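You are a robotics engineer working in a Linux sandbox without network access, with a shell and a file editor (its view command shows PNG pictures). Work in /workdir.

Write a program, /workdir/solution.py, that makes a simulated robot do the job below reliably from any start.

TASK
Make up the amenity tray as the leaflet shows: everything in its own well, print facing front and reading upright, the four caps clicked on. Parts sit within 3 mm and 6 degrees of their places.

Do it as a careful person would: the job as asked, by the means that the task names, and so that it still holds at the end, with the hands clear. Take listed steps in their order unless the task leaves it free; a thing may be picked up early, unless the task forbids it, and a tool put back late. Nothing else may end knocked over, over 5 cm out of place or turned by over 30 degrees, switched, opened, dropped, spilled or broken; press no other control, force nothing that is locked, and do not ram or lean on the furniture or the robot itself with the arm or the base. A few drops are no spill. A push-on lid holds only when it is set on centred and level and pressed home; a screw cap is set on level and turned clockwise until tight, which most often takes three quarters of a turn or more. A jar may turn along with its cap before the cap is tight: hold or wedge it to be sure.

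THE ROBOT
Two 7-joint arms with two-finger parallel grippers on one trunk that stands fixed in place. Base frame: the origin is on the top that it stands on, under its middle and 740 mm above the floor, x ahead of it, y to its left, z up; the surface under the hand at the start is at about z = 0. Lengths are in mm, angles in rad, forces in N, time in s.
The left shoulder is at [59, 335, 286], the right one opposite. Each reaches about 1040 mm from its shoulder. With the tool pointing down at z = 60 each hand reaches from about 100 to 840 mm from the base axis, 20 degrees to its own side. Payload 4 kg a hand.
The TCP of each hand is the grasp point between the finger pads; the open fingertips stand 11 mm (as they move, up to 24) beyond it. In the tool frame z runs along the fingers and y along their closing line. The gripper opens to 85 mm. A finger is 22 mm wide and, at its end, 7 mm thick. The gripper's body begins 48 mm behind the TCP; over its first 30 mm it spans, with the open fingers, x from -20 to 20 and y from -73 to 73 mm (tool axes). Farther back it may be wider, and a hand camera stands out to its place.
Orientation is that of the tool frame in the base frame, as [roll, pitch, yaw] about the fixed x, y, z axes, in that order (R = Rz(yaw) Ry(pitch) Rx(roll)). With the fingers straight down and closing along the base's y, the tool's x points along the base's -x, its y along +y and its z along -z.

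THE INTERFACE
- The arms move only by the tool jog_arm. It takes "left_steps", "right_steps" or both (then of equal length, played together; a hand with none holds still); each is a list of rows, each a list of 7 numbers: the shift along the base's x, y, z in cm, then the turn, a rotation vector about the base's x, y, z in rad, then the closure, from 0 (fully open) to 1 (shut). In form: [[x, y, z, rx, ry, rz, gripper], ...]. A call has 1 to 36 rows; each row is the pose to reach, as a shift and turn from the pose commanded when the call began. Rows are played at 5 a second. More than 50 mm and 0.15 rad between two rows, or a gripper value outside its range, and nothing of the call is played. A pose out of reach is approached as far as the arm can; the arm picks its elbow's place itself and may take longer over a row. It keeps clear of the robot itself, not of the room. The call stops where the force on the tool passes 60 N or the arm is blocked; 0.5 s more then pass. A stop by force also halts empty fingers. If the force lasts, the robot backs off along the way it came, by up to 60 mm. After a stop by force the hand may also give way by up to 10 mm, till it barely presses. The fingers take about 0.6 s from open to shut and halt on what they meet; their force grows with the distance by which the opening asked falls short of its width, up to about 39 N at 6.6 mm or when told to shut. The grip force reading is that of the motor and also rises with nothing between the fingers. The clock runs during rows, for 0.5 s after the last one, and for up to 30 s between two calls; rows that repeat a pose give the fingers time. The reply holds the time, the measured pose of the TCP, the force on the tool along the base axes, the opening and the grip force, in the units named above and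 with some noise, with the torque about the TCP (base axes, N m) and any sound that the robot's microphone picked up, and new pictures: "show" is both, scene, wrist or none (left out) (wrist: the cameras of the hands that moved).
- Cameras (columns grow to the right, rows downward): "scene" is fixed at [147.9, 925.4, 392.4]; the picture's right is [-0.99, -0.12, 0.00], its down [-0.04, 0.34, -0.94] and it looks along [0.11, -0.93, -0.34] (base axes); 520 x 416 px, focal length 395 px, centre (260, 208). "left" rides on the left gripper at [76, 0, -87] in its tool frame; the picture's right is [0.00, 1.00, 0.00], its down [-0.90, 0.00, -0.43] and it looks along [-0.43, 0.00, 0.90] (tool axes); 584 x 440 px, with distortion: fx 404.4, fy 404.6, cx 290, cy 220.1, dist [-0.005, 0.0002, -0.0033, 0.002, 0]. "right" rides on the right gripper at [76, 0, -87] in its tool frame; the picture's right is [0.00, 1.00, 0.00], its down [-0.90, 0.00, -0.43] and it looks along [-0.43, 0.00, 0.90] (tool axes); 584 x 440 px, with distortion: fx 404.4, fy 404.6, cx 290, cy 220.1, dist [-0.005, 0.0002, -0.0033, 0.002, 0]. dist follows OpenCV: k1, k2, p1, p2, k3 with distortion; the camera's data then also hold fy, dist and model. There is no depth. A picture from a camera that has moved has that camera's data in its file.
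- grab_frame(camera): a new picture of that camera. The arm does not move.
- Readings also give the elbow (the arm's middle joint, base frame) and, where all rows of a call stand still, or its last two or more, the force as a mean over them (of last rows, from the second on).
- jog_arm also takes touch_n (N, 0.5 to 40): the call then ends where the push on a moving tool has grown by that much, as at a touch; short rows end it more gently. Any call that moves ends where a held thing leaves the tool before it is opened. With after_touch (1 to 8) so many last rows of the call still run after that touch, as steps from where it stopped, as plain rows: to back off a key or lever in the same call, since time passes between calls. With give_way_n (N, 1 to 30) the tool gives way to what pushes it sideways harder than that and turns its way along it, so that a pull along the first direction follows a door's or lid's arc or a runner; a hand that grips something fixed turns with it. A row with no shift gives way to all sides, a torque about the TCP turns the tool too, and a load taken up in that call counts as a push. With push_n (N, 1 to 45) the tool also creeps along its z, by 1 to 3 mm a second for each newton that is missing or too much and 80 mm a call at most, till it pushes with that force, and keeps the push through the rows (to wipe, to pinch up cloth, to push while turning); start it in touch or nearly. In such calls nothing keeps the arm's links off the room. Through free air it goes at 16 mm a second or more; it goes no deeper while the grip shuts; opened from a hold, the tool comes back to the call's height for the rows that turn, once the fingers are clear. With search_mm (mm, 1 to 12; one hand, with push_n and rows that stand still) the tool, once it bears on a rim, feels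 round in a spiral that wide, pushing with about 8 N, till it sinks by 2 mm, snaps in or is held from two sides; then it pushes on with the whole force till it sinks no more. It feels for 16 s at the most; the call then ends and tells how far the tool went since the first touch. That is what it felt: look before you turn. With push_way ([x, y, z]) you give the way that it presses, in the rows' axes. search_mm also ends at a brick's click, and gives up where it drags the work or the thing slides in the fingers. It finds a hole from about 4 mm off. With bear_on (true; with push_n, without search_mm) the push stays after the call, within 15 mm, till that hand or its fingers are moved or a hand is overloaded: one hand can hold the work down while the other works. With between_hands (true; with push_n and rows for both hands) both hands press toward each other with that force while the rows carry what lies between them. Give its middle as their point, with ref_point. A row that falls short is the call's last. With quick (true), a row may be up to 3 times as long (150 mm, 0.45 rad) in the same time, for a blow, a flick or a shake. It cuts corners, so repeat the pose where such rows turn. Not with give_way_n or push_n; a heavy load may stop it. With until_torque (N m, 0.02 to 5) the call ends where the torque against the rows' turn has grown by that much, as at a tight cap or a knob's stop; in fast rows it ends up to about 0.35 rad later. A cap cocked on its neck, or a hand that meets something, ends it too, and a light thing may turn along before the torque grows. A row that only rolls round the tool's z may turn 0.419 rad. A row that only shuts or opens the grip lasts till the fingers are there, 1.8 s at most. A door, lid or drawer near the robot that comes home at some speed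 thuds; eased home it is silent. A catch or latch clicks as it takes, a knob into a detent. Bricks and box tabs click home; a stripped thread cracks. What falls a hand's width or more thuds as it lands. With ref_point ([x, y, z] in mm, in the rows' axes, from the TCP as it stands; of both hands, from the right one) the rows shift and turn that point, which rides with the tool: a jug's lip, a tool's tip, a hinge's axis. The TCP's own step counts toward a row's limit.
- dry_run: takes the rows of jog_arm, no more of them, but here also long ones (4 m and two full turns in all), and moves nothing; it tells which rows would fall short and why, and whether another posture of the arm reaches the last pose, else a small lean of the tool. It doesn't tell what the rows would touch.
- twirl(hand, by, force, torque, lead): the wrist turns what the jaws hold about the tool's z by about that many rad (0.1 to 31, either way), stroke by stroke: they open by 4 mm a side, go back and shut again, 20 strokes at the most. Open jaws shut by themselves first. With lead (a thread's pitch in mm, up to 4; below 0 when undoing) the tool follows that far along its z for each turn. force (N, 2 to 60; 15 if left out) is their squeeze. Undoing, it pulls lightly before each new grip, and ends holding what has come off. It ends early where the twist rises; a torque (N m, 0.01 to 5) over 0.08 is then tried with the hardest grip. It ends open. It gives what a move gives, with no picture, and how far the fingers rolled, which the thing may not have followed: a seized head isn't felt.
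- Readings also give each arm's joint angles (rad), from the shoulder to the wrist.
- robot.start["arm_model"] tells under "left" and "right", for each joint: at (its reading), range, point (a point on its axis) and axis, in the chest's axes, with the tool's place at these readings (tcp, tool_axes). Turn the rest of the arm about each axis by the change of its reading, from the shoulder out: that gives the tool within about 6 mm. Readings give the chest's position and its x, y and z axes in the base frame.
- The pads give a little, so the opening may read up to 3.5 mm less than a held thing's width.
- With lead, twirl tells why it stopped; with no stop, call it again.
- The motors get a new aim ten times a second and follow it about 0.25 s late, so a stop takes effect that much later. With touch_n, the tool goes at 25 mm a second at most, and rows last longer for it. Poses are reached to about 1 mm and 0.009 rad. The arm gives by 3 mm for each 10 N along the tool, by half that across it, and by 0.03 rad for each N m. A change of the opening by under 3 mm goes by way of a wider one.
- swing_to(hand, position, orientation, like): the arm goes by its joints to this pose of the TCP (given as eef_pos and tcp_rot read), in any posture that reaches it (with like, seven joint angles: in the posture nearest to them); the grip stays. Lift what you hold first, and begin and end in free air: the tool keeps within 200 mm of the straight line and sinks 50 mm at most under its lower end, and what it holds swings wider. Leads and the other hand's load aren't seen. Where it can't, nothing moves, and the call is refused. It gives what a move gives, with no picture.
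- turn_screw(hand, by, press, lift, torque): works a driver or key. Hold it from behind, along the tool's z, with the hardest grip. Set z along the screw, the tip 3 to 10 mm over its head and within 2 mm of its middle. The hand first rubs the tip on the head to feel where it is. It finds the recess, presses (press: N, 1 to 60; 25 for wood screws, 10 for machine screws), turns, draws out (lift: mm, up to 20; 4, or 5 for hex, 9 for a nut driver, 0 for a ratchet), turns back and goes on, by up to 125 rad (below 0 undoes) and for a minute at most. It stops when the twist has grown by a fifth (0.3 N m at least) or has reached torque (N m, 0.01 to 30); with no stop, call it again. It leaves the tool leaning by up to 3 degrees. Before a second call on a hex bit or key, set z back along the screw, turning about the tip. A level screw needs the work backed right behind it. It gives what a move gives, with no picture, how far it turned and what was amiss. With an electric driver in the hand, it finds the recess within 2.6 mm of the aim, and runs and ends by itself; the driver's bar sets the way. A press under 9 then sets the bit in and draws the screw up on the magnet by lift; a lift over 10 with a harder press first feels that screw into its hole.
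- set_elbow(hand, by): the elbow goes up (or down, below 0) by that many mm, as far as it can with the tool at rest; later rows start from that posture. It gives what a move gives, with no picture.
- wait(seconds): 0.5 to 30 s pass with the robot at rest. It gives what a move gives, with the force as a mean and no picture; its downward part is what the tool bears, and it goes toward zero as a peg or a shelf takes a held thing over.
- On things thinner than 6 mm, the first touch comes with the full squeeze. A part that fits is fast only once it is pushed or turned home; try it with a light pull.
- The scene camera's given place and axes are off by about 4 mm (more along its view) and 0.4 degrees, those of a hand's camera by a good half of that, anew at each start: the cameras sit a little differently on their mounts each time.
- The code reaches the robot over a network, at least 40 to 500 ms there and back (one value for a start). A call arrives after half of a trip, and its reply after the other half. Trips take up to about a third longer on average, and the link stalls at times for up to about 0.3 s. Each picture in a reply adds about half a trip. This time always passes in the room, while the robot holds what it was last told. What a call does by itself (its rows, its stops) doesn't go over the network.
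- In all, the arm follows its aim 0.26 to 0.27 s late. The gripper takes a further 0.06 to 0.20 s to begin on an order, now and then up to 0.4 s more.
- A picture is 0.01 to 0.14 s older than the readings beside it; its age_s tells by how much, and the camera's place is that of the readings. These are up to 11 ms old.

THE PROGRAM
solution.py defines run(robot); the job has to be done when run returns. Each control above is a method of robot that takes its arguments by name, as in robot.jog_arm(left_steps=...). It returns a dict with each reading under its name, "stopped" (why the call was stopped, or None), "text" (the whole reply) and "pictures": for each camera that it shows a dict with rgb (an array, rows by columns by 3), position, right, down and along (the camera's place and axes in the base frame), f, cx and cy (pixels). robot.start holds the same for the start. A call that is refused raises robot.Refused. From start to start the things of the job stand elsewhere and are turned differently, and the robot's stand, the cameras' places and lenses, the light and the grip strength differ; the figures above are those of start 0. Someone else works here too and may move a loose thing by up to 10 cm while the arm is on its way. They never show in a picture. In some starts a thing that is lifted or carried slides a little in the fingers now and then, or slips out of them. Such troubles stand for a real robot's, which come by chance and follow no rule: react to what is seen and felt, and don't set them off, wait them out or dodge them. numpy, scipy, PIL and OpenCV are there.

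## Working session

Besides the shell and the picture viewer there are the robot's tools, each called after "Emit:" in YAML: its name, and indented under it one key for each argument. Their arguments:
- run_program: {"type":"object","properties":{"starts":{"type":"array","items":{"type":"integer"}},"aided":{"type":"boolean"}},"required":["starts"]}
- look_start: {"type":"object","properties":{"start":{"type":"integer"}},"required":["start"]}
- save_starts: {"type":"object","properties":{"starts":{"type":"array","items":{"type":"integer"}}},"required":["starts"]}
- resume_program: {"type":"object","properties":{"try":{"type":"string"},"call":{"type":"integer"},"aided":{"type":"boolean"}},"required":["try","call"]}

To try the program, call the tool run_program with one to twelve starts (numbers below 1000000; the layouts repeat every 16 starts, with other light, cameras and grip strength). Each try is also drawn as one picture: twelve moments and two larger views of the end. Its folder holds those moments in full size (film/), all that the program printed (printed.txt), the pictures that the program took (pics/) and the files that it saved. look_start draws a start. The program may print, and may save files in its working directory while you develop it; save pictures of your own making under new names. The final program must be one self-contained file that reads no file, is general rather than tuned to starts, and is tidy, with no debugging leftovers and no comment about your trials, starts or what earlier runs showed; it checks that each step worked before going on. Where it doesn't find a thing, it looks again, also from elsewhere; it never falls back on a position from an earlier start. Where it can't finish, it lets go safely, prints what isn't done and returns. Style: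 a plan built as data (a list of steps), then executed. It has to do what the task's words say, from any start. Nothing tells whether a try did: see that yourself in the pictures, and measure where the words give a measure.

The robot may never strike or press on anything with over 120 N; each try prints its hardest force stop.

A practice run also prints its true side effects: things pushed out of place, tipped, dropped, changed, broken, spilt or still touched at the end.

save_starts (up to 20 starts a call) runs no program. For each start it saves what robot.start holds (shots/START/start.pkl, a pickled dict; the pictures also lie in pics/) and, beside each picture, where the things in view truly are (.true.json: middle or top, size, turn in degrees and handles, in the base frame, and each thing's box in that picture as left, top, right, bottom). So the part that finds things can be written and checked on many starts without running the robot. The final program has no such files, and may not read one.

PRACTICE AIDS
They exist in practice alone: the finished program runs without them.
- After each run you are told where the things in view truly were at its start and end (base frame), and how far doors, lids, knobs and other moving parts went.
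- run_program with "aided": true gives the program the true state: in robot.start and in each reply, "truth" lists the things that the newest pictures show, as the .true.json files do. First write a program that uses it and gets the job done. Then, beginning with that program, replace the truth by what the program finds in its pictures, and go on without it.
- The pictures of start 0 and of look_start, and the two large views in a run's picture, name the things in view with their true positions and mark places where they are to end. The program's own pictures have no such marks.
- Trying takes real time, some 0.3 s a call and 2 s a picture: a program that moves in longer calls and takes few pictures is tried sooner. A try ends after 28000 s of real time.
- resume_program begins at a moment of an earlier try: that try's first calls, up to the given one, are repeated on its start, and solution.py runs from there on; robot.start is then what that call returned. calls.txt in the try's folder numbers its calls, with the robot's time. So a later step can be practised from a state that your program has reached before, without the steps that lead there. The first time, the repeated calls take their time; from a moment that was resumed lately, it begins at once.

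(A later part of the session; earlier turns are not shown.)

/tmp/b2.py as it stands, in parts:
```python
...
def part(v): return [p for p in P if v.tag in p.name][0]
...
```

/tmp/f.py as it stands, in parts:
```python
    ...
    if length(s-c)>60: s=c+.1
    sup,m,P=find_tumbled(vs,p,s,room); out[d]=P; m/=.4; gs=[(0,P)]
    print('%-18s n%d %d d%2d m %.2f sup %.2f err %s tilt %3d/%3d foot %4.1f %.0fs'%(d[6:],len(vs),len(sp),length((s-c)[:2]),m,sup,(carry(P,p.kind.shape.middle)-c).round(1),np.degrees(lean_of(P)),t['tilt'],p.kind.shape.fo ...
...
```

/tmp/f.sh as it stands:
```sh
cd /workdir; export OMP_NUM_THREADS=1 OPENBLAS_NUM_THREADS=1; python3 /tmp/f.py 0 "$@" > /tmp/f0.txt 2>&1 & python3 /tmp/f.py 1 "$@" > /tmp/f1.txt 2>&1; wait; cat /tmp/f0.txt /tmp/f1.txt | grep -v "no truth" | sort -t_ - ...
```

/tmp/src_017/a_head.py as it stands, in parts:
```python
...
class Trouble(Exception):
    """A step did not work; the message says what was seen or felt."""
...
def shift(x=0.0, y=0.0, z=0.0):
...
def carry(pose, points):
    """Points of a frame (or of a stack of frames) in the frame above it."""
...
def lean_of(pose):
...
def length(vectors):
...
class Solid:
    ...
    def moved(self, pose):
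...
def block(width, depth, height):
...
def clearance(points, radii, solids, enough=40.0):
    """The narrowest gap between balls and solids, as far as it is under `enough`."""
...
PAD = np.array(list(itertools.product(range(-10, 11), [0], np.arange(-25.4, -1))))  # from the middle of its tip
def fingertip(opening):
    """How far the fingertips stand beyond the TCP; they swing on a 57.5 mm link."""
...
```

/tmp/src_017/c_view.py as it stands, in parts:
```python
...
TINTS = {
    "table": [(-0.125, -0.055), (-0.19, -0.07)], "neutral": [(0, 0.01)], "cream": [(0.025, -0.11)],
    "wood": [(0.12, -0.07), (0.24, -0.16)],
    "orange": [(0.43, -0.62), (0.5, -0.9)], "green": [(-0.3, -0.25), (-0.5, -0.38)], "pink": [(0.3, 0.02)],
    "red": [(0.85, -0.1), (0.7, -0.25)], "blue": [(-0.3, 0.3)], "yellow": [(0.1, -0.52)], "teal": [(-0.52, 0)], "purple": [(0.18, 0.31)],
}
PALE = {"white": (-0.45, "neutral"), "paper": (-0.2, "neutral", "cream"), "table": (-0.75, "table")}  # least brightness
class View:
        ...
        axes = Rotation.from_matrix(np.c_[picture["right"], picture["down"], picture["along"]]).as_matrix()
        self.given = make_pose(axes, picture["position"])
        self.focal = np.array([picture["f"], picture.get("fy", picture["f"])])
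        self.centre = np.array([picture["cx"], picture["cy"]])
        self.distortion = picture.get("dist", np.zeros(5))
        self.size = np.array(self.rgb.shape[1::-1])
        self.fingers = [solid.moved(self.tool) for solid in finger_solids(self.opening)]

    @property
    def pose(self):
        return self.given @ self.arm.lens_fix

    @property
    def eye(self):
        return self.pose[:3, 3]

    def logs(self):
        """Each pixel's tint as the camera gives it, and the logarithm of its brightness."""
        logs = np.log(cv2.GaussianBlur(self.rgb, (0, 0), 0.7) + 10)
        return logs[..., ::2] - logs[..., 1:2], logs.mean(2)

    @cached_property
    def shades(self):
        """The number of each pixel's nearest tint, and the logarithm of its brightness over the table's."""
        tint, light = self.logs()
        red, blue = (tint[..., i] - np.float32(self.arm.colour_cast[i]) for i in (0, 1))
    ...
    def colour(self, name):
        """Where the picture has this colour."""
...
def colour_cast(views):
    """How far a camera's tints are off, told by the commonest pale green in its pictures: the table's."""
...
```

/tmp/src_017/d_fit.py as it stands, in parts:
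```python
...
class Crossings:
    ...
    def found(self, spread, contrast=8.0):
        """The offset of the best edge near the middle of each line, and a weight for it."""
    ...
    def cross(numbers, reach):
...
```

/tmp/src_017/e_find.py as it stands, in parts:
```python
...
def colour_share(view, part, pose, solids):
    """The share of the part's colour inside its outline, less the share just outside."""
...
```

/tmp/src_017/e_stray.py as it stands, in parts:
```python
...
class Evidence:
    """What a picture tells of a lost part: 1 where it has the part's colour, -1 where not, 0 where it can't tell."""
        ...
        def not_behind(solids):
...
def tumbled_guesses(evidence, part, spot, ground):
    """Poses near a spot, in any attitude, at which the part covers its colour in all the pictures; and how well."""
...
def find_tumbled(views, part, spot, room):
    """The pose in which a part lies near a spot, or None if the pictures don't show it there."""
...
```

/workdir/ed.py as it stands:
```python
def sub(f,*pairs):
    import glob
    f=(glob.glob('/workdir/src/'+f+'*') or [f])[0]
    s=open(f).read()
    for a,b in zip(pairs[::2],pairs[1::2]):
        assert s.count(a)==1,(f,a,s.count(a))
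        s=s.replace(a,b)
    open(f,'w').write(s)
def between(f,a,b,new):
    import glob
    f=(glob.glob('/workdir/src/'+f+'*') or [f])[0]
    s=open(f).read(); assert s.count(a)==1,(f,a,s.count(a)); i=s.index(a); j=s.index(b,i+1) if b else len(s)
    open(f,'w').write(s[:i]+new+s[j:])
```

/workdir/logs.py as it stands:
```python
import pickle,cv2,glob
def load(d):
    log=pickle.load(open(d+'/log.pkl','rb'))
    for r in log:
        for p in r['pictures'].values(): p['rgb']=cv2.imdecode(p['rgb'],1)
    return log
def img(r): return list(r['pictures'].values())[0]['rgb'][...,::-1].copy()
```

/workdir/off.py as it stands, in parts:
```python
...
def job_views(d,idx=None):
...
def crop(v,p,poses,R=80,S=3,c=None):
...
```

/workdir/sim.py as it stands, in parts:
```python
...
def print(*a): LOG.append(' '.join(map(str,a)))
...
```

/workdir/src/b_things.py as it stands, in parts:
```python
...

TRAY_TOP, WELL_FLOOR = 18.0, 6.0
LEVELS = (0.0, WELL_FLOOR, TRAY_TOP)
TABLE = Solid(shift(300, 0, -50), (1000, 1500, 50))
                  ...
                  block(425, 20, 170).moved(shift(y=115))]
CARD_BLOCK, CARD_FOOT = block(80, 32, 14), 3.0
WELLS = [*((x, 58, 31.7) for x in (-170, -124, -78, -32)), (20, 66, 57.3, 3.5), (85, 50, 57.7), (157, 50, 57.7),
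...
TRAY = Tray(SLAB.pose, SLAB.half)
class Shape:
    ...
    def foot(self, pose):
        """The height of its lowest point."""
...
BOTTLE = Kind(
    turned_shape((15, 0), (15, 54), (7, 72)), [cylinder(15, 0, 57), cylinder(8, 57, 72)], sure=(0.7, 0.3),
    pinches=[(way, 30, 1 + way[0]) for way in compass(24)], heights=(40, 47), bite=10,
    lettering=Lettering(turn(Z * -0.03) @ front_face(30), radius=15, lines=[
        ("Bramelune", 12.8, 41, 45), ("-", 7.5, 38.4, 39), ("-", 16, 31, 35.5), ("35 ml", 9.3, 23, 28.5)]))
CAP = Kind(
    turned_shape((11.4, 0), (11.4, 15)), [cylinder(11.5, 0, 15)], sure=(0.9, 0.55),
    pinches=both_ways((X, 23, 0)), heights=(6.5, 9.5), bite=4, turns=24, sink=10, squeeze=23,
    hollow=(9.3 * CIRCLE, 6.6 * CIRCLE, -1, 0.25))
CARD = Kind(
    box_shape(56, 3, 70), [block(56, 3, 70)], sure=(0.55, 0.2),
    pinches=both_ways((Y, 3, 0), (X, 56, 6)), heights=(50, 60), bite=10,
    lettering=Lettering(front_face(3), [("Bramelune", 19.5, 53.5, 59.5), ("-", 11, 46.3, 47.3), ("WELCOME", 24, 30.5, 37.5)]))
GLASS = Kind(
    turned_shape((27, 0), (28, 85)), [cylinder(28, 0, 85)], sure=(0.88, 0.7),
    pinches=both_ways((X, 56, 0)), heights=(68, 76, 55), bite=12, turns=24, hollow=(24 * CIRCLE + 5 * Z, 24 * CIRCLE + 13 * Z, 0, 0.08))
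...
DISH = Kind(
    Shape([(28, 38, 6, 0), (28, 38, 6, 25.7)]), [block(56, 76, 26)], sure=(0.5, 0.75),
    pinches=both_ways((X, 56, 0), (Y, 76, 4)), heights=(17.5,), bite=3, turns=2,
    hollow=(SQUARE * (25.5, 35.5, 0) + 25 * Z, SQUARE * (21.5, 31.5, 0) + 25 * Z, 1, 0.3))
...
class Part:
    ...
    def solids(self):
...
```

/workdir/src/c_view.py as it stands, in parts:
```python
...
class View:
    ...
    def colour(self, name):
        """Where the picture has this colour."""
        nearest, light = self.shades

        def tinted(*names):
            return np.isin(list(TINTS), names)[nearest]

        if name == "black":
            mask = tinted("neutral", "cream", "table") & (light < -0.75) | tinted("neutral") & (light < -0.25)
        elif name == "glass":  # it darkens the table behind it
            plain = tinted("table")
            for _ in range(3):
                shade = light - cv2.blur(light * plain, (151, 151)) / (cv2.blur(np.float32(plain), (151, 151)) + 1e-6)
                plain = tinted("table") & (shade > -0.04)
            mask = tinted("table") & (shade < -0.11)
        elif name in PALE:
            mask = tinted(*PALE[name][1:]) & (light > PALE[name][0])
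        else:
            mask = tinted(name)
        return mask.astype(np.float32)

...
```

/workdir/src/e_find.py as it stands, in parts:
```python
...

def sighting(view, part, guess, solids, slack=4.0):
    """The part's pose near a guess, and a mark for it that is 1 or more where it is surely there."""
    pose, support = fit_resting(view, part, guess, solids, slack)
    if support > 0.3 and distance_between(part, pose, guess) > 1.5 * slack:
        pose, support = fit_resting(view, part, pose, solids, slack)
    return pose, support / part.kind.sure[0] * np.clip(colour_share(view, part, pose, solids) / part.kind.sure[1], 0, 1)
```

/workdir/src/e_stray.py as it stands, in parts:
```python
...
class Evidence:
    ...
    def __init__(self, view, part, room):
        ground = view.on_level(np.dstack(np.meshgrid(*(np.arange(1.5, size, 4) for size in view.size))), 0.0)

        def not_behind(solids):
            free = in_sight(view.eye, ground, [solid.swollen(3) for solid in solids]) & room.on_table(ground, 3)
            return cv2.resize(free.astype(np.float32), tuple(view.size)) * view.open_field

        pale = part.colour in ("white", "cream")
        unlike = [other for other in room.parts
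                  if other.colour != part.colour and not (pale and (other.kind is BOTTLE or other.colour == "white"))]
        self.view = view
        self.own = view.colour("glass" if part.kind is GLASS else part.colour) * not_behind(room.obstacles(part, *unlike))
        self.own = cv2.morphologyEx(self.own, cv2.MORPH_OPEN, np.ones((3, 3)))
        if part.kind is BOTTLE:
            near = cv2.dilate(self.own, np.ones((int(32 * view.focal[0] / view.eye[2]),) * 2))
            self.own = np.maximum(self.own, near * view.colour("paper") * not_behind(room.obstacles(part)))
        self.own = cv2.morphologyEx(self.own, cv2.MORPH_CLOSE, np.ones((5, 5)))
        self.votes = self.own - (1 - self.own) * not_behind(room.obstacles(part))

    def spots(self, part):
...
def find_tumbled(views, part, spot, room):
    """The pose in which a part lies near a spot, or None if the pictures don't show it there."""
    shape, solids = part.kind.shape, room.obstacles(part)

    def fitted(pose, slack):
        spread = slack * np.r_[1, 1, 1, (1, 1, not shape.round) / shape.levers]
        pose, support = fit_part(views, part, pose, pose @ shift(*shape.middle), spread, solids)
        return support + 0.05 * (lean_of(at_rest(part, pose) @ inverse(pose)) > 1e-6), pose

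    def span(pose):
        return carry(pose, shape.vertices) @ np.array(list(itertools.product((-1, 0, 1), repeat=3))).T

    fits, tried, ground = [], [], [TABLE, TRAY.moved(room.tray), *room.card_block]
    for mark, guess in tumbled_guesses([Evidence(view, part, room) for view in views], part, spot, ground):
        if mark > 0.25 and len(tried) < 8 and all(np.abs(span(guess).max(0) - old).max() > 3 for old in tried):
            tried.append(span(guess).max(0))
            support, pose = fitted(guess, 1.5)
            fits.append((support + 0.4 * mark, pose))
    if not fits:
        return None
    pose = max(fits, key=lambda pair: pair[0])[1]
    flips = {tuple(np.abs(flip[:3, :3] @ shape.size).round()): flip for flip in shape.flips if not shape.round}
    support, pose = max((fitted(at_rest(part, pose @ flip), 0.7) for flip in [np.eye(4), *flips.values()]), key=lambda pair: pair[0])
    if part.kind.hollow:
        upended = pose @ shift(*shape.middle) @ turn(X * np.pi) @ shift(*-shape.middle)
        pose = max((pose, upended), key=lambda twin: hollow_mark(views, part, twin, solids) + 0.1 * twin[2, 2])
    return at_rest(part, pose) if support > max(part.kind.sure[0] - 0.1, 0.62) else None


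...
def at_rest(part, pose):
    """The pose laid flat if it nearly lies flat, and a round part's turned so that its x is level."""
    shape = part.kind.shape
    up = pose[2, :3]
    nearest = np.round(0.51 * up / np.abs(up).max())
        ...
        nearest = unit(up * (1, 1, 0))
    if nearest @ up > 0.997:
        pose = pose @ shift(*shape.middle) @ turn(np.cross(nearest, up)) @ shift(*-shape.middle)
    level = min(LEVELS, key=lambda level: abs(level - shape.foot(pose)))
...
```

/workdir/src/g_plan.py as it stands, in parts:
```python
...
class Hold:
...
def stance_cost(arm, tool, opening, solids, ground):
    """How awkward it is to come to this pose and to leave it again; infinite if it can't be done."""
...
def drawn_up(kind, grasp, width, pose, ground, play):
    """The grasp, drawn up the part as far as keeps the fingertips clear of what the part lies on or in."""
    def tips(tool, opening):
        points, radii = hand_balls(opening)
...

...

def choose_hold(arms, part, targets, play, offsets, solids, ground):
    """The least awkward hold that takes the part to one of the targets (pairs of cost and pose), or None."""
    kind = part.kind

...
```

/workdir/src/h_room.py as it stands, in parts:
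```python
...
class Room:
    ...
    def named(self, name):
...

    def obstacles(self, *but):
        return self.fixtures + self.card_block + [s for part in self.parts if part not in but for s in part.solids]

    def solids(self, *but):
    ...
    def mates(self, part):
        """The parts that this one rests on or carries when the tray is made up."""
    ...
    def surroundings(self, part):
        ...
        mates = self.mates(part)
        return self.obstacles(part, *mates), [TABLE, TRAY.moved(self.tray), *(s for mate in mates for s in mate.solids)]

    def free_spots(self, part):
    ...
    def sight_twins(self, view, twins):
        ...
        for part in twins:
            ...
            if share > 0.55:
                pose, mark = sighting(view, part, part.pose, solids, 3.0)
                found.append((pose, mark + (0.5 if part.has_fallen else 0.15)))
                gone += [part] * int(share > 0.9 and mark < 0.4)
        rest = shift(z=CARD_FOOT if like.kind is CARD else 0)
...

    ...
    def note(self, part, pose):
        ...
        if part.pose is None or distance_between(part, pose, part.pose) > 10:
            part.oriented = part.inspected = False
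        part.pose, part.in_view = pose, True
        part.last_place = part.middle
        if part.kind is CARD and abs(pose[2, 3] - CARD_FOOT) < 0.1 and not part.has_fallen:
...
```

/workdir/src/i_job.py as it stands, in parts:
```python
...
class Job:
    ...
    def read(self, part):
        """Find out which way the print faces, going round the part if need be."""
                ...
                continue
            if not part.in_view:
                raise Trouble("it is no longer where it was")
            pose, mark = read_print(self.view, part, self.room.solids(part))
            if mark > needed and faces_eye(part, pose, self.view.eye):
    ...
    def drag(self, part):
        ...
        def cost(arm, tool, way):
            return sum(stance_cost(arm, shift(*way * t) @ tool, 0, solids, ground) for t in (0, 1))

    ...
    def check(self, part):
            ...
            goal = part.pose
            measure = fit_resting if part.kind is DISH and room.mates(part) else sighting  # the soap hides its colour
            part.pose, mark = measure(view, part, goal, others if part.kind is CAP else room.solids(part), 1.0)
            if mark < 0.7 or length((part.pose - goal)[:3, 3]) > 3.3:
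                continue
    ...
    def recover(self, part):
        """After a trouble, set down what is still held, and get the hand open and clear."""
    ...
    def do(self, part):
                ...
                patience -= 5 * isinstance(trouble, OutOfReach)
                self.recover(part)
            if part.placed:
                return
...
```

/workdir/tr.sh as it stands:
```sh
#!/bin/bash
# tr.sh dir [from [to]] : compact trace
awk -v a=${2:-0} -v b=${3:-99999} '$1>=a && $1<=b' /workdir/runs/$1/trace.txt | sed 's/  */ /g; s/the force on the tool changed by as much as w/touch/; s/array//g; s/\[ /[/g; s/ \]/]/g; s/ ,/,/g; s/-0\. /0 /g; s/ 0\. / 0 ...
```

```bash
cd /workdir && cat > e.py <<'E'
from ed import *
sub('c_view','"teal": [(-0.52, 0)], "purple": [(0.18, 0.31)],','\n    "teal": [(-0.52, 0), (-0.22, 0.03)], "purple": [(0.18, 0.31)],')
s=open('src/c_view.py').read().replace(', \n',',\n'); open('src/c_view.py','w').write(s)
sub('e_stray',
'''        self.view = view
        self.own = view.colour("glass" if part.kind is GLASS else part.colour) * not_behind(room.obstacles(part, *unlike))
        self.own = cv2.morphologyEx(self.own, cv2.MORPH_OPEN, np.ones((3, 3)))
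        if part.kind is BOTTLE:
            near = cv2.dilate(self.own, np.ones((int(32 * view.focal[0] / view.eye[2]),) * 2))
            self.own = np.maximum(self.own, near * view.colour("paper") * not_behind(room.obstacles(part)))
        self.own = cv2.morphologyEx(self.own, cv2.MORPH_CLOSE, np.ones((5, 5)))
        self.votes = self.own - (1 - self.own) * not_behind(room.obstacles(part))
''','''        own = view.colour("glass" if part.kind is GLASS else part.colour) * not_behind(room.obstacles(part, *unlike))
        own, telling = cv2.morphologyEx(own, cv2.MORPH_OPEN, np.ones((3, 3))), not_behind(room.obstacles(part))
        if part.kind.lettering:  # labels, print and gloss look like paper
            near = cv2.dilate(own, np.ones((int(32 * view.focal[0] / view.eye[2]),) * 2))
            own, telling = np.maximum(own, near * view.colour("paper") * telling), telling * (1 - view.colour("paper"))
        self.view, self.own = view, cv2.morphologyEx(own, cv2.MORPH_CLOSE, np.ones((5, 5)))
        self.votes = self.own - (1 - self.own) * telling
''',
'''    fits, tried, ground = [], [], [TABLE, TRAY.moved(room.tray), *room.card_block]
    for mark, guess in tumbled_guesses([Evidence(view, part, room) for view in views], part, spot, ground):
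''','''    fits, tried = [], []
    guesses = tumbled_guesses([Evidence(view, part, room) for view in views], part, spot, room.ground)
    if part.pose is not None and length(part.middle - spot) < 20:
        guesses.insert(0, (0.4, part.pose))
    for mark, guess in guesses:
''',
'''    if nearest @ up > 0.997:
''','''    if length(np.cross(nearest, up)) < min(0.078, (5 if shape.foot(pose) < 3 else 1.5) / shape.levers.max()):
''')
sub('e_find',
'''def sighting(view, part, guess, solids, slack=4.0):''','''def sighting(view, part, guess, solids, slack=4.0, colour_granted=0.0):''',
'''    return pose, support / part.kind.sure[0] * np.clip(colour_share(view, part, pose, solids) / part.kind.sure[1], 0, 1)
''','''    colour = np.clip(colour_share(view, part, pose, solids) / part.kind.sure[1], colour_granted, 1)
    return pose, colour * support / part.kind.sure[0]
''')
sub('h_room',
'''                pose, mark = sighting(view, part, part.pose, solids, 3.0)
                found.append((pose, mark + (0.5 if part.has_fallen else 0.15)))
''','''                pose, mark = sighting(view, part, part.pose, solids, 3.0, 0.5 * part.has_fallen)
                found.append((pose, mark + (0.5 if part.has_fallen else 0.15)))
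''',
'''        return self.obstacles(part, *mates), [TABLE, TRAY.moved(self.tray), *(s for mate in mates for s in mate.solids)]
''','''        return (self.fixtures + self.bodies(part, *mates)), self.ground + [s for mate in mates for s in mate.solids]
''',
'''    def obstacles(self, *but):
        return self.fixtures + self.card_block + [s for part in self.parts if part not in but for s in part.solids]
''','''    @property
    def ground(self):
        return [TABLE, TRAY.moved(self.tray), *self.card_block]

    def bodies(self, *but):
        return [solid for part in self.parts if part not in but for solid in part.solids]

    def obstacles(self, *but):
        return self.fixtures + self.card_block + self.bodies(*but)
''')
between('g_plan','    def tips(tool, opening):','\n\ndef choose_hold','''    tips = np.vstack([points[radii == 0] for points, radii in map(hand_balls, (width, width + play))])
    lowest = carry(pose @ grasp, tips)[:, 2].min()
    up = pose[2, :3] - grasp[:3, 1] * (pose[2, :3] @ grasp[:3, 1])
    levels = (0 if kind is CARD else kind.shape.foot(pose), BLOCK_TOP, TRAY_TOP)
    tools = [shift(*up * max(level + 1.3 - lowest, 0) / max(up @ up, 0.1)) @ grasp for level in levels if level >= levels[0]]
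    tool = next((tool for tool in tools if clearance(carry(pose @ tool, tips), 0, ground, 2.0) >= 1.2), tools[0])
    pinches = tool is tools[0] or clearance(carry(tool, PAD + (0, width / 2, fingertip(width))), 0, kind.solids) < 0.03
    return tool if pinches else tools[0]
''')
sub('b_things','TRAY_TOP, WELL_FLOOR = 18.0, 6.0','TRAY_TOP, WELL_FLOOR, BLOCK_TOP = 18.0, 6.0, 14.0','block(80, 32, 14)','block(80, 32, BLOCK_TOP)',
'heights=(50, 60), bite=10','heights=(50, 60, 35, 15), bite=10')
sub('i_job',
'''            if not part.in_view:
                raise Trouble("it is no longer where it was")
            pose, mark = read_print''','''            if part.pose is None:
                raise Trouble("it is no longer where it was")
            pose, mark = read_print''',
'''stance_cost(arm, shift(*way * t) @ tool, 0, solids, ground)''','''stance_cost(arm, shift(*way * t + 4 * Z) @ tool, 0, solids, ground)''',
'''            measure = fit_resting if part.kind is DISH and room.mates(part) else sighting  # the soap hides its colour
            part.pose, mark = measure(view, part, goal, others if part.kind is CAP else room.solids(part), 1.0)
''','''            is_covered = part.kind is DISH and any(room.mates(part))
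            part.pose, mark = sighting(view, part, goal, others if part.kind is CAP else room.solids(part), 1.0, is_covered)
''',
'''                self.recover(part)
''','''                part.inspected = False
                self.recover(part)
''')
sub('h_room','return (self.fixtures + self.bodies(part, *mates)),','return self.fixtures + self.bodies(part, *mates),')
E
python e.py; sed -i 's/    sup,m,P=find_tumbled(vs,p,s,room); out\[d\]=P; m\/=.4; gs=\[(0,P)\]/    p.pose=None; P=find_tumbled(vs,p,s,room); out[d]=P; m=sup=0\n    if P is None: print(d,"NONE"); continue\n    if length(carry(P,p.kind.shape.middle)-c)<3 and abs(abs(np.degrees(lean_of(P))-90)-abs(t["tilt"]-90))<5: print("ok"); continue\n    gs=[(0,P)]/' /tmp/f.py; bash /tmp/f.sh | uniq -c
for s in 41 43 45 46; do ./tr.sh 019_start$s | awk '/===== welcome/{f=1} /===== white/{f=0} f' | grep -A1 "push_n': 6" | grep sight3 | sed 's/.*mark/mark/'; echo; done
cat > t3.py <<'E'
from off import *
for d in sorted(glob.glob('runs/017_*')):
  r=[]
  for v in job_views(d,range(0,100,3)).values():
    a=v.colour('teal'); t=v.colour('table'); TINTS['teal'].pop(); del v.shades; b=v.colour('table'); TINTS['teal'].append((-0.22,0.03)); r.append((b-t).sum())
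  print(d,np.sort(r)[[16,-3,-2,-1]])
E
OMP_NUM_THREADS=1 python t3.py
```

```text
     37 ok
      1 14_bluedentalkit n4 1 d 6 m 0.00 sup 0.00 err [-0.3 0.6 1. ] tilt 0/ 90 foot 18.0 6s
      1 drops/9_bluedentalkit NONE
mark 1.81 sup 0.99 TRUE-EST [0.8 -0.7 0.5] yaw 0.2 tilt 90
mark 0.95 sup 0.52 TRUE-EST [26.4 22.5 -33.] yaw -0.2 tilt 90
mark 1.82 sup 1.00 TRUE-EST [1.2 -0.5 0.5] yaw -0.4 tilt 90
mark 1.82 sup 1.00 TRUE-EST [1.3 -0.9 0.] yaw 0.0 tilt 0

mark 1.82 sup 1.00 TRUE-EST [-0.1 0.5 0.5] yaw 0.0 tilt 90
mark 1.82 sup 1.00 TRUE-EST [0.9 0.4 -0.] yaw 0.0 tilt 0

mark 1.82 sup 1.00 TRUE-EST [-0.9 -0.7 0.5] yaw 0.6 tilt 90
mark 1.81 sup 1.00 TRUE-EST [-1.3 -0.4 -0.] yaw 0.7 tilt 0

mark 1.82 sup 1.00 TRUE-EST [0. -0.6 -0.] yaw -0.2 tilt 0

runs/017_start32 [  38. 4181. 4851. 4863.]
runs/017_start33 [   71.  8570.  9806. 17468.]
runs/017_start34 [   57.  5404.  6010. 26068.]
runs/017_start35 [ 222. 9595. 9620. 9860.]
runs/017_start36 [  95. 1113. 1712. 4737.]
runs/017_start37 [   32.  1344. 18451. 26074.]
runs/017_start38 [ 224. 2939. 3151. 3558.]
runs/017_start39 [   0. 1925. 4525. 4811.]
```

```bash
cd /workdir && cat > e.py <<'E'
from ed import *
sub('c_view','"teal": [(-0.52, 0), (-0.22, 0.03)],','"teal": [(-0.52, 0)],',
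'''        elif name in PALE:
''','''        elif name == "pale":  # print, labels, and highlights on glossy faces
            mask = (self.colour("paper") > 0) | (light > 0) & (self.logs()[0][..., 1] > self.arm.colour_cast[1] - 0.015)
        elif name in PALE:
''')
sub('e_stray','''        if part.kind.lettering:  # labels, print and gloss look like paper
            near = cv2.dilate(own, np.ones((int(32 * view.focal[0] / view.eye[2]),) * 2))
            own, telling = np.maximum(own, near * view.colour("paper") * telling), telling * (1 - view.colour("paper"))
''','''        if part.kind.lettering:
            near, pale = cv2.dilate(own, np.ones((int(32 * view.focal[0] / view.eye[2]),) * 2)), view.colour("pale")
            own, telling = np.maximum(own, near * pale * telling), telling * (1 - pale)
''','''        pale = part.colour in ("white", "cream")
''','''        whitish = part.colour in ("white", "cream")
''','not (pale and','not (whitish and')
E
python e.py;  bash /tmp/f.sh dental box card | uniq -c
cat > t3.py <<'E'
from off import *
ims=[]
for d,idx,name in (('runs/019_start40',[275,276,277],'shower cap box'),('runs/019_start40',[300,301,302],'shower cap box'),('runs/019_start40',[34,35,36],'welcome card'),('runs/019_start44',[37,38,39],'welcome card'),('drops/9_bluedentalkit',[1,2,3],'blue dental kit')):
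    V=list(job_views(d,idx).values()); v=V[-1]; p=v.room.named(name); v.room.in_hand=None; t=[t for t in v.truth if p.name in t['name']][0]; c=np.array(t['centre'])
    P=find_tumbled(V,p,c,v.room); print(d,P is not None and (carry(P,p.kind.shape.middle)-c,np.degrees(lean_of(P)),P[2,:3]),t['tilt'],c)
    if P is None:
      g=tumbled_guesses([Evidence(v,p,V[-1].room) for v in V],p,c,v.room.ground); print([round(m,2) for m,_ in g[:5]])
      for v in V: ims.append(np.vstack([cv2.resize(crop(v,p,[g[0][1]],200,1),(400,400)),cv2.resize(cv2.cvtColor((Evidence(v,p,V[-1].room).votes*127+127).astype(np.uint8),8),(400,300))]))
if ims: cv2.imwrite('v/a.png',np.hstack(ims))
E
OMP_NUM_THREADS=1 python t3.py
```

```text
     15 ok
      1 14_bluedentalkit n4 1 d 6 m 0.00 sup 0.00 err [-0.2 0.6 1. ] tilt 0/ 90 foot 18.0 7s
      1 drops/9_bluedentalkit NONE
runs/019_start40 (array([-0.77,  1.24,  0.  ]), np.float64(90.00000140997825), array([-0.,  1., -0.])) 90 [ 191. -306.   10.]
runs/019_start40 (array([-0.56,  1.6 ,  0.  ]), np.float64(90.00000946504497), array([ 0.,  1., -0.])) 90 [ 174. -276.   10.]
runs/019_start40 (array([-0.73,  1.22,  0.55]), np.float64(3.002491083689244), array([-0.01,  0.05,  1.  ])) 3 [ 496. -202.   38.]
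runs/019_start44 (array([-0.91, -0.05,  0.12]), np.float64(89.67152921152375), array([-0.08, -1.  ,  0.01])) 90 [463.  20.  18.]
drops/9_bluedentalkit False 94 [287. 181.  22.]
[np.float64(0.82), np.float64(0.8), np.float64(0.79), np.float64(0.79), np.float64(0.77)]
```

View /workdir/v/a.png

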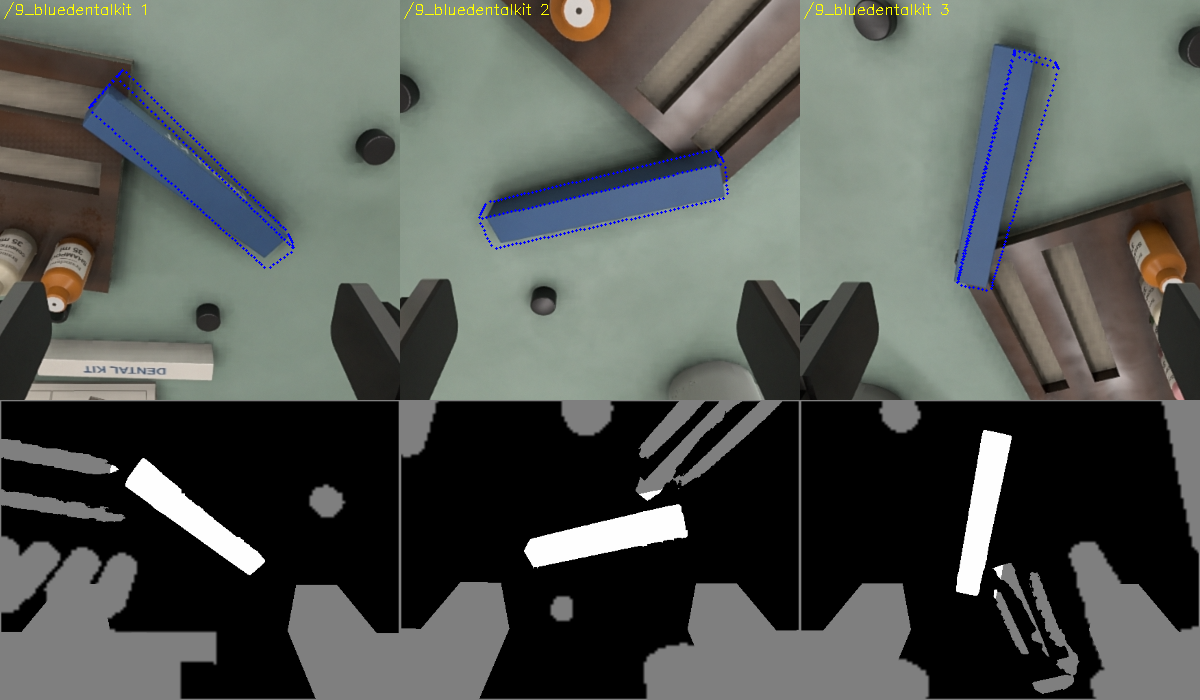

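```bash
cd /workdir && cat > t3.py <<'E'
exec(open('off.py').read())
V=list(job_views('drops/9_bluedentalkit',[1,2,3]).values()); v=V[-1]; p=v.room.named('blue dental kit'); v.room.in_hand=None; c=np.array([287,181,22.])
f=fit_part
def fit_part(*a):
    r=f(*a); print(carry(a[2],p.kind.shape.middle)-c,np.degrees(np.arcsin(a[2][2,:3])).round(),'->',carry(r[0],p.kind.shape.middle)-c,np.degrees(np.arcsin(r[0][2,:3])).round(),round(r[1],2)); return r
find_tumbled(V,p,c,v.room)
E
OMP_NUM_THREADS=1 python t3.py 2>&1 | grep -v -i "warn\|r=f"
```

```text
[ 3.79 -5.75  8.  ] [ 0. 90.  0.] -> [ 4.15 -6.26  6.84] [ 0. 86.  4.] 0.4
[ 1.16 -2.55 -0.68] [-7. 81.  6.] -> [ 2.15 -3.33 -0.45] [-6. 83.  4.] 0.55
[ 1.31 -2.08 -0.31] [  7. -83.   1.] -> [ 2.27 -3.35 -0.24] [  7. -82.   4.] 0.55
[ 3.48 -3.88  2.76] [  8. -73.  16.] -> [ 4.07 -5.1   2.28] [  9. -78.   8.] 0.41
[ 4.98 -4.11  4.75] [-11. -79.  -0.] -> [ 4.97 -4.83  5.51] [-11. -78.  -4.] 0.47
[ 4.75 -5.98  7.38] [  7. -62.  27.] -> [ 8.67 -7.21 10.89] [  7. -66.  23.] 0.56
[ 5.12 -4.98  6.45] [  4. -63.  26.] -> [ 4.19 -4.56  5.06] [  6. -55.  34.] 0.43
[ 1.44 -2.75 -0.53] [  5.  73. -16.] -> [ 0.94 -2.75 -2.22] [  6.  68. -21.] 0.52
[ 2.15 -3.33  0.17] [-6. 83.  4.] -> [ 2.36 -3.43  0.01] [-6. 83.  4.] 0.53
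[ 2.15 -3.33  0.17] [-6. 83.  4.] -> [ 2.36 -3.43  0.01] [-6. 83.  4.] 0.53
[ 2.15 -3.33  1.09] [  6.  -4. -83.] -> [ 2.52 -3.86  0.35] [  6.  -1. -84.] 0.5
```

```bash
cd /workdir && cat > e.py <<'E'
from ed import *
sub('e_stray','''            fits.append((support + 0.4 * mark, pose))
''','''            fits.append((support + 0.4 * mark, mark, pose))
''','''    pose = max(fits, key=lambda pair: pair[0])[1]
''','''    _, mark, pose = max(fits, key=lambda fit: fit[0])
''','max(part.kind.sure[0] - 0.1, 0.62)','max(part.kind.sure[0] - 0.1, 0.72 - 0.3 * mark)')
E
python e.py; ./tr.sh 019_start43 50 81 | grep -v " tray " | cut -c1-140; ./tr.sh 019_start46 50 79 | grep -v " tray " | cut -c1-140
```

```text
 51 17 survey [([1.55, -0.58, -1.21, 0.06, -0.02, 0.2]), ([1.81, 0.8, 0.79, -0.2, -0.01, -0.23])] [248.68 -159.74 -89.27] missing []
 51 17 ===== body lotion t=95.8
 53 18 sight3.0 [352.58 332.24 0 0 0 0.] moved [-1.16 0.43 0.] mark 1.31 sup 0.92 TRUE-EST [-0.6 -0.2 0.] yaw -161.0 tilt 0
 53 18 print [0. 0 60.] 0.03 TRUE-EST [-0.6 -0.2 0.] yaw 139.0 tilt 0
 55 19 sight3.0 [352.67 332.02 0 0 0 120.] moved [-0.24 0.03 0.] mark 1.23 sup 0.86 TRUE-EST [-0.7 0 0.] yaw 79.0 tilt 0
 55 19 print [0. 0 39.5] 0.55 TRUE-EST [-0.7 0 0.] yaw 39.5 tilt 0
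 57 20 sight3.0 [352.36 331.51 0 0 0 159.5] moved [0.12 0.59 0.] mark 1.27 sup 0.89 TRUE-EST [-0.4 0.5 0.] yaw 39.5 tilt 0
 57 20 print [0. 0 40.5] 0.83 TRUE-EST [-0.4 0.5 0.] yaw -1.0 tilt 0
 59 21 sight3.0 [352.99 330.96 0 0 0 -160.] moved [-0.41 0.73 0.] mark 1.31 sup 0.92 TRUE-EST [-1. 1. 0.] yaw -1.0 tilt 0
 59 21 print [0. 0 -1.] 0.84 TRUE-EST [-1. 1. 0.] yaw 0.0 tilt 0
 59 21 hold ('left', 30, ([353., 331., 54., 0., 0., -71.]), ([306., -127., 60., 0., 0., 1.]))
 61 22 sight3.0 [352.64 331.65 0 0 0 -161.] moved [0.1 -0.76 0.] mark 1.30 sup 0.91 TRUE-EST [-0.6 0.4 0.] yaw 0.0 tilt 0
 64 23 sight1.5 moved [-0.29 0.04 0.] mark 0.00 sup 0.74 TRUE-EST [-0.9 0.3 0.] yaw 0.0 tilt 0
 69 24 load [0.35 0.45 1.69 0.22 -0.05 0.] sup 0.93 w 29.50 TRUE-EST [-0.7 0.4 -0.6] yaw 6.1 tilt 1
 72 24 move {'push_n': 6, 'touch_n': 2.5} [1.03 0.39 0.99 0 -0.32 0.24] w 29.50 touch 
 75 25 check
 77 26 sight1.0 [306.52 -127.79 6. 0 0 -89.15] moved [1.02 0.23 0.] mark 1.25 sup 0.88 TRUE-EST [-1.5 0.8 0.] yaw 6.2 tilt 0
 77 26 print [0. 0 7.] 0.84 TRUE-EST [-1.5 0.8 0.] yaw -0.8 tilt 0
 79 27 sight1.0 [306.55 -127.83 6. 0 0 -89.19] moved [0.91 0.29 0.] mark 1.38 sup 0.97 TRUE-EST [-1.6 0.8 0.] yaw 6.2 tilt 0
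 79 27 print [0. 0 6.5] 0.82 TRUE-EST [-1.6 0.8 0.] yaw -0.3 tilt 0
 81 28 sight1.0 [306.43 -127.93 6. 0 0 -89.13] moved [1.14 0.14 0.] mark 1.33 sup 0.93 TRUE-EST [-1.4 0.9 0.] yaw 6.1 tilt 0
 81 28 print [0. 0 8.] 0.83 TRUE-EST [-1.4 0.9 0.] yaw -1.9 tilt 0
 81 28 PRINT body lotion: its print is not to the front
 81 28 hold ('left', 30, ([306., -128., 60., 0., 0., 8.]), ([306., -127., 60., 0., 0., 1.]))
 51 17 survey [([1.4, -2.59, 4.54, 0.03, -0.22, -0.04]), ([-1.95, 0.74, -3.91, 0.15, -0.02, -0.02])] [351.62 -82.26 -85.01] missing []
 51 17 ===== body lotion t=113.6
 53 18 sight3.0 [186.96 238.83 0 0 0 0.] moved [-0.81 0.2 0.] mark 1.26 sup 0.88 TRUE-EST [0. -0.8 0.] yaw 24.0 tilt 0
 53 18 print [0. 0 27.] 0.83 TRUE-EST [0. -0.8 0.] yaw -3.0 tilt 0
 55 19 sight3.0 [187.39 238.36 0 0 0 27.] moved [0.17 -0.62 0.] mark 1.30 sup 0.91 TRUE-EST [-0.4 -0.4 0.] yaw -3.0 tilt 0
 55 19 print [0. 0 -2.5] 0.84 TRUE-EST [-0.4 -0.4 0.] yaw -0.5 tilt 0
 55 19 hold ('right', 30, ([187., 238., 54., 0., 0., 114.]), ([407., -45., 60., 0., 0., 5.]))
 59 20 sight3.0 [185.28 237.97 0 0 0 24.5] moved [-2.08 0.52 0.] mark 1.28 sup 0.90 TRUE-EST [1.7 0 0.] yaw -0.5 tilt 0
 62 21 sight1.5 moved [0.23 -0.28 0.] mark 0.00 sup 0.83 TRUE-EST [1.4 0.2 0.] yaw -0.5 tilt 0
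 67 22 load [-0.26 -0.06 -1.16 0.19 0.01 0.] sup 0.87 w 29.60 TRUE-EST [-0.1 -0.7 1.2] yaw 10.5 tilt 0
 70 22 move {'push_n': 6, 'touch_n': 2.5} [-0.26 0.66 -1.26 -0.32 0.03 0.16] w 29.60 touch 
 73 23 check
 75 24 sight1.0 [403.61 -45.15 6. 0 0 -85.21] moved [-0.27 -0.82 0.] mark 1.30 sup 0.91 TRUE-EST [1.4 0.1 0.] yaw 10.2 tilt 0
 75 24 print [0. 0 11.] 0.80 TRUE-EST [1.4 0.1 0.] yaw -0.8 tilt 0
 77 25 sight1.0 [403.49 -45.13 6. 0 0 -85.2] moved [-0.3 -0.8 0.] mark 1.33 sup 0.93 TRUE-EST [1.5 0.1 0.] yaw 10.2 tilt 0
 77 25 print [0. 0 10.] 0.81 TRUE-EST [1.5 0.1 0.] yaw 0.2 tilt 0
 79 26 sight1.0 [403.38 -45.08 6. 0 0 -85.21] moved [-0.2 -0.81 0.] mark 1.26 sup 0.88 TRUE-EST [1.6 0.1 0.] yaw 10.2 tilt 0
 79 26 print [0. 0 11.] 0.82 TRUE-EST [1.6 0.1 0.] yaw -0.8 tilt 0
 79 26 PRINT body lotion: its print is not to the front
 79 26 hold ('right', 30, ([403., -45., 60., 0., 0., 1.]), ([404., -45., 60., 0., 0., -10.]))
```

```bash
cd /workdir && ls && cat mk.sh && wc -l src/*.py
```

```text
cam0.py
dev_common.py
dev_drop.py
dev_job.py
dev_only.py
dev_photo.py
dev_resume.py
drops
e.py
e1.py
e2.py
e3.py
e4.py
e5.py
e6.py
e7.py
e8.py
ed.py
lib0.py
loads
logs.py
mk.sh
mont.py
off.py
pics
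pr.sh
rooms.pkl
runs
shots
show.py
sim.py
simdrop.py
solution.py
src
start0
t2.py
t3.py
tr.sh
v
#!/bin/bash
# mk.sh [dev files...] : build solution.py
cd /workdir; cat src/*.py "$@" > solution.py
  199 src/a_head.py
  250 src/b_things.py
  149 src/c_view.py
  130 src/d_fit.py
  160 src/e_find.py
   51 src/e_print.py
  128 src/e_stray.py
  164 src/f_arm.py
  128 src/g_plan.py
  158 src/h_room.py
  446 src/i_job.py
 1963 total
```

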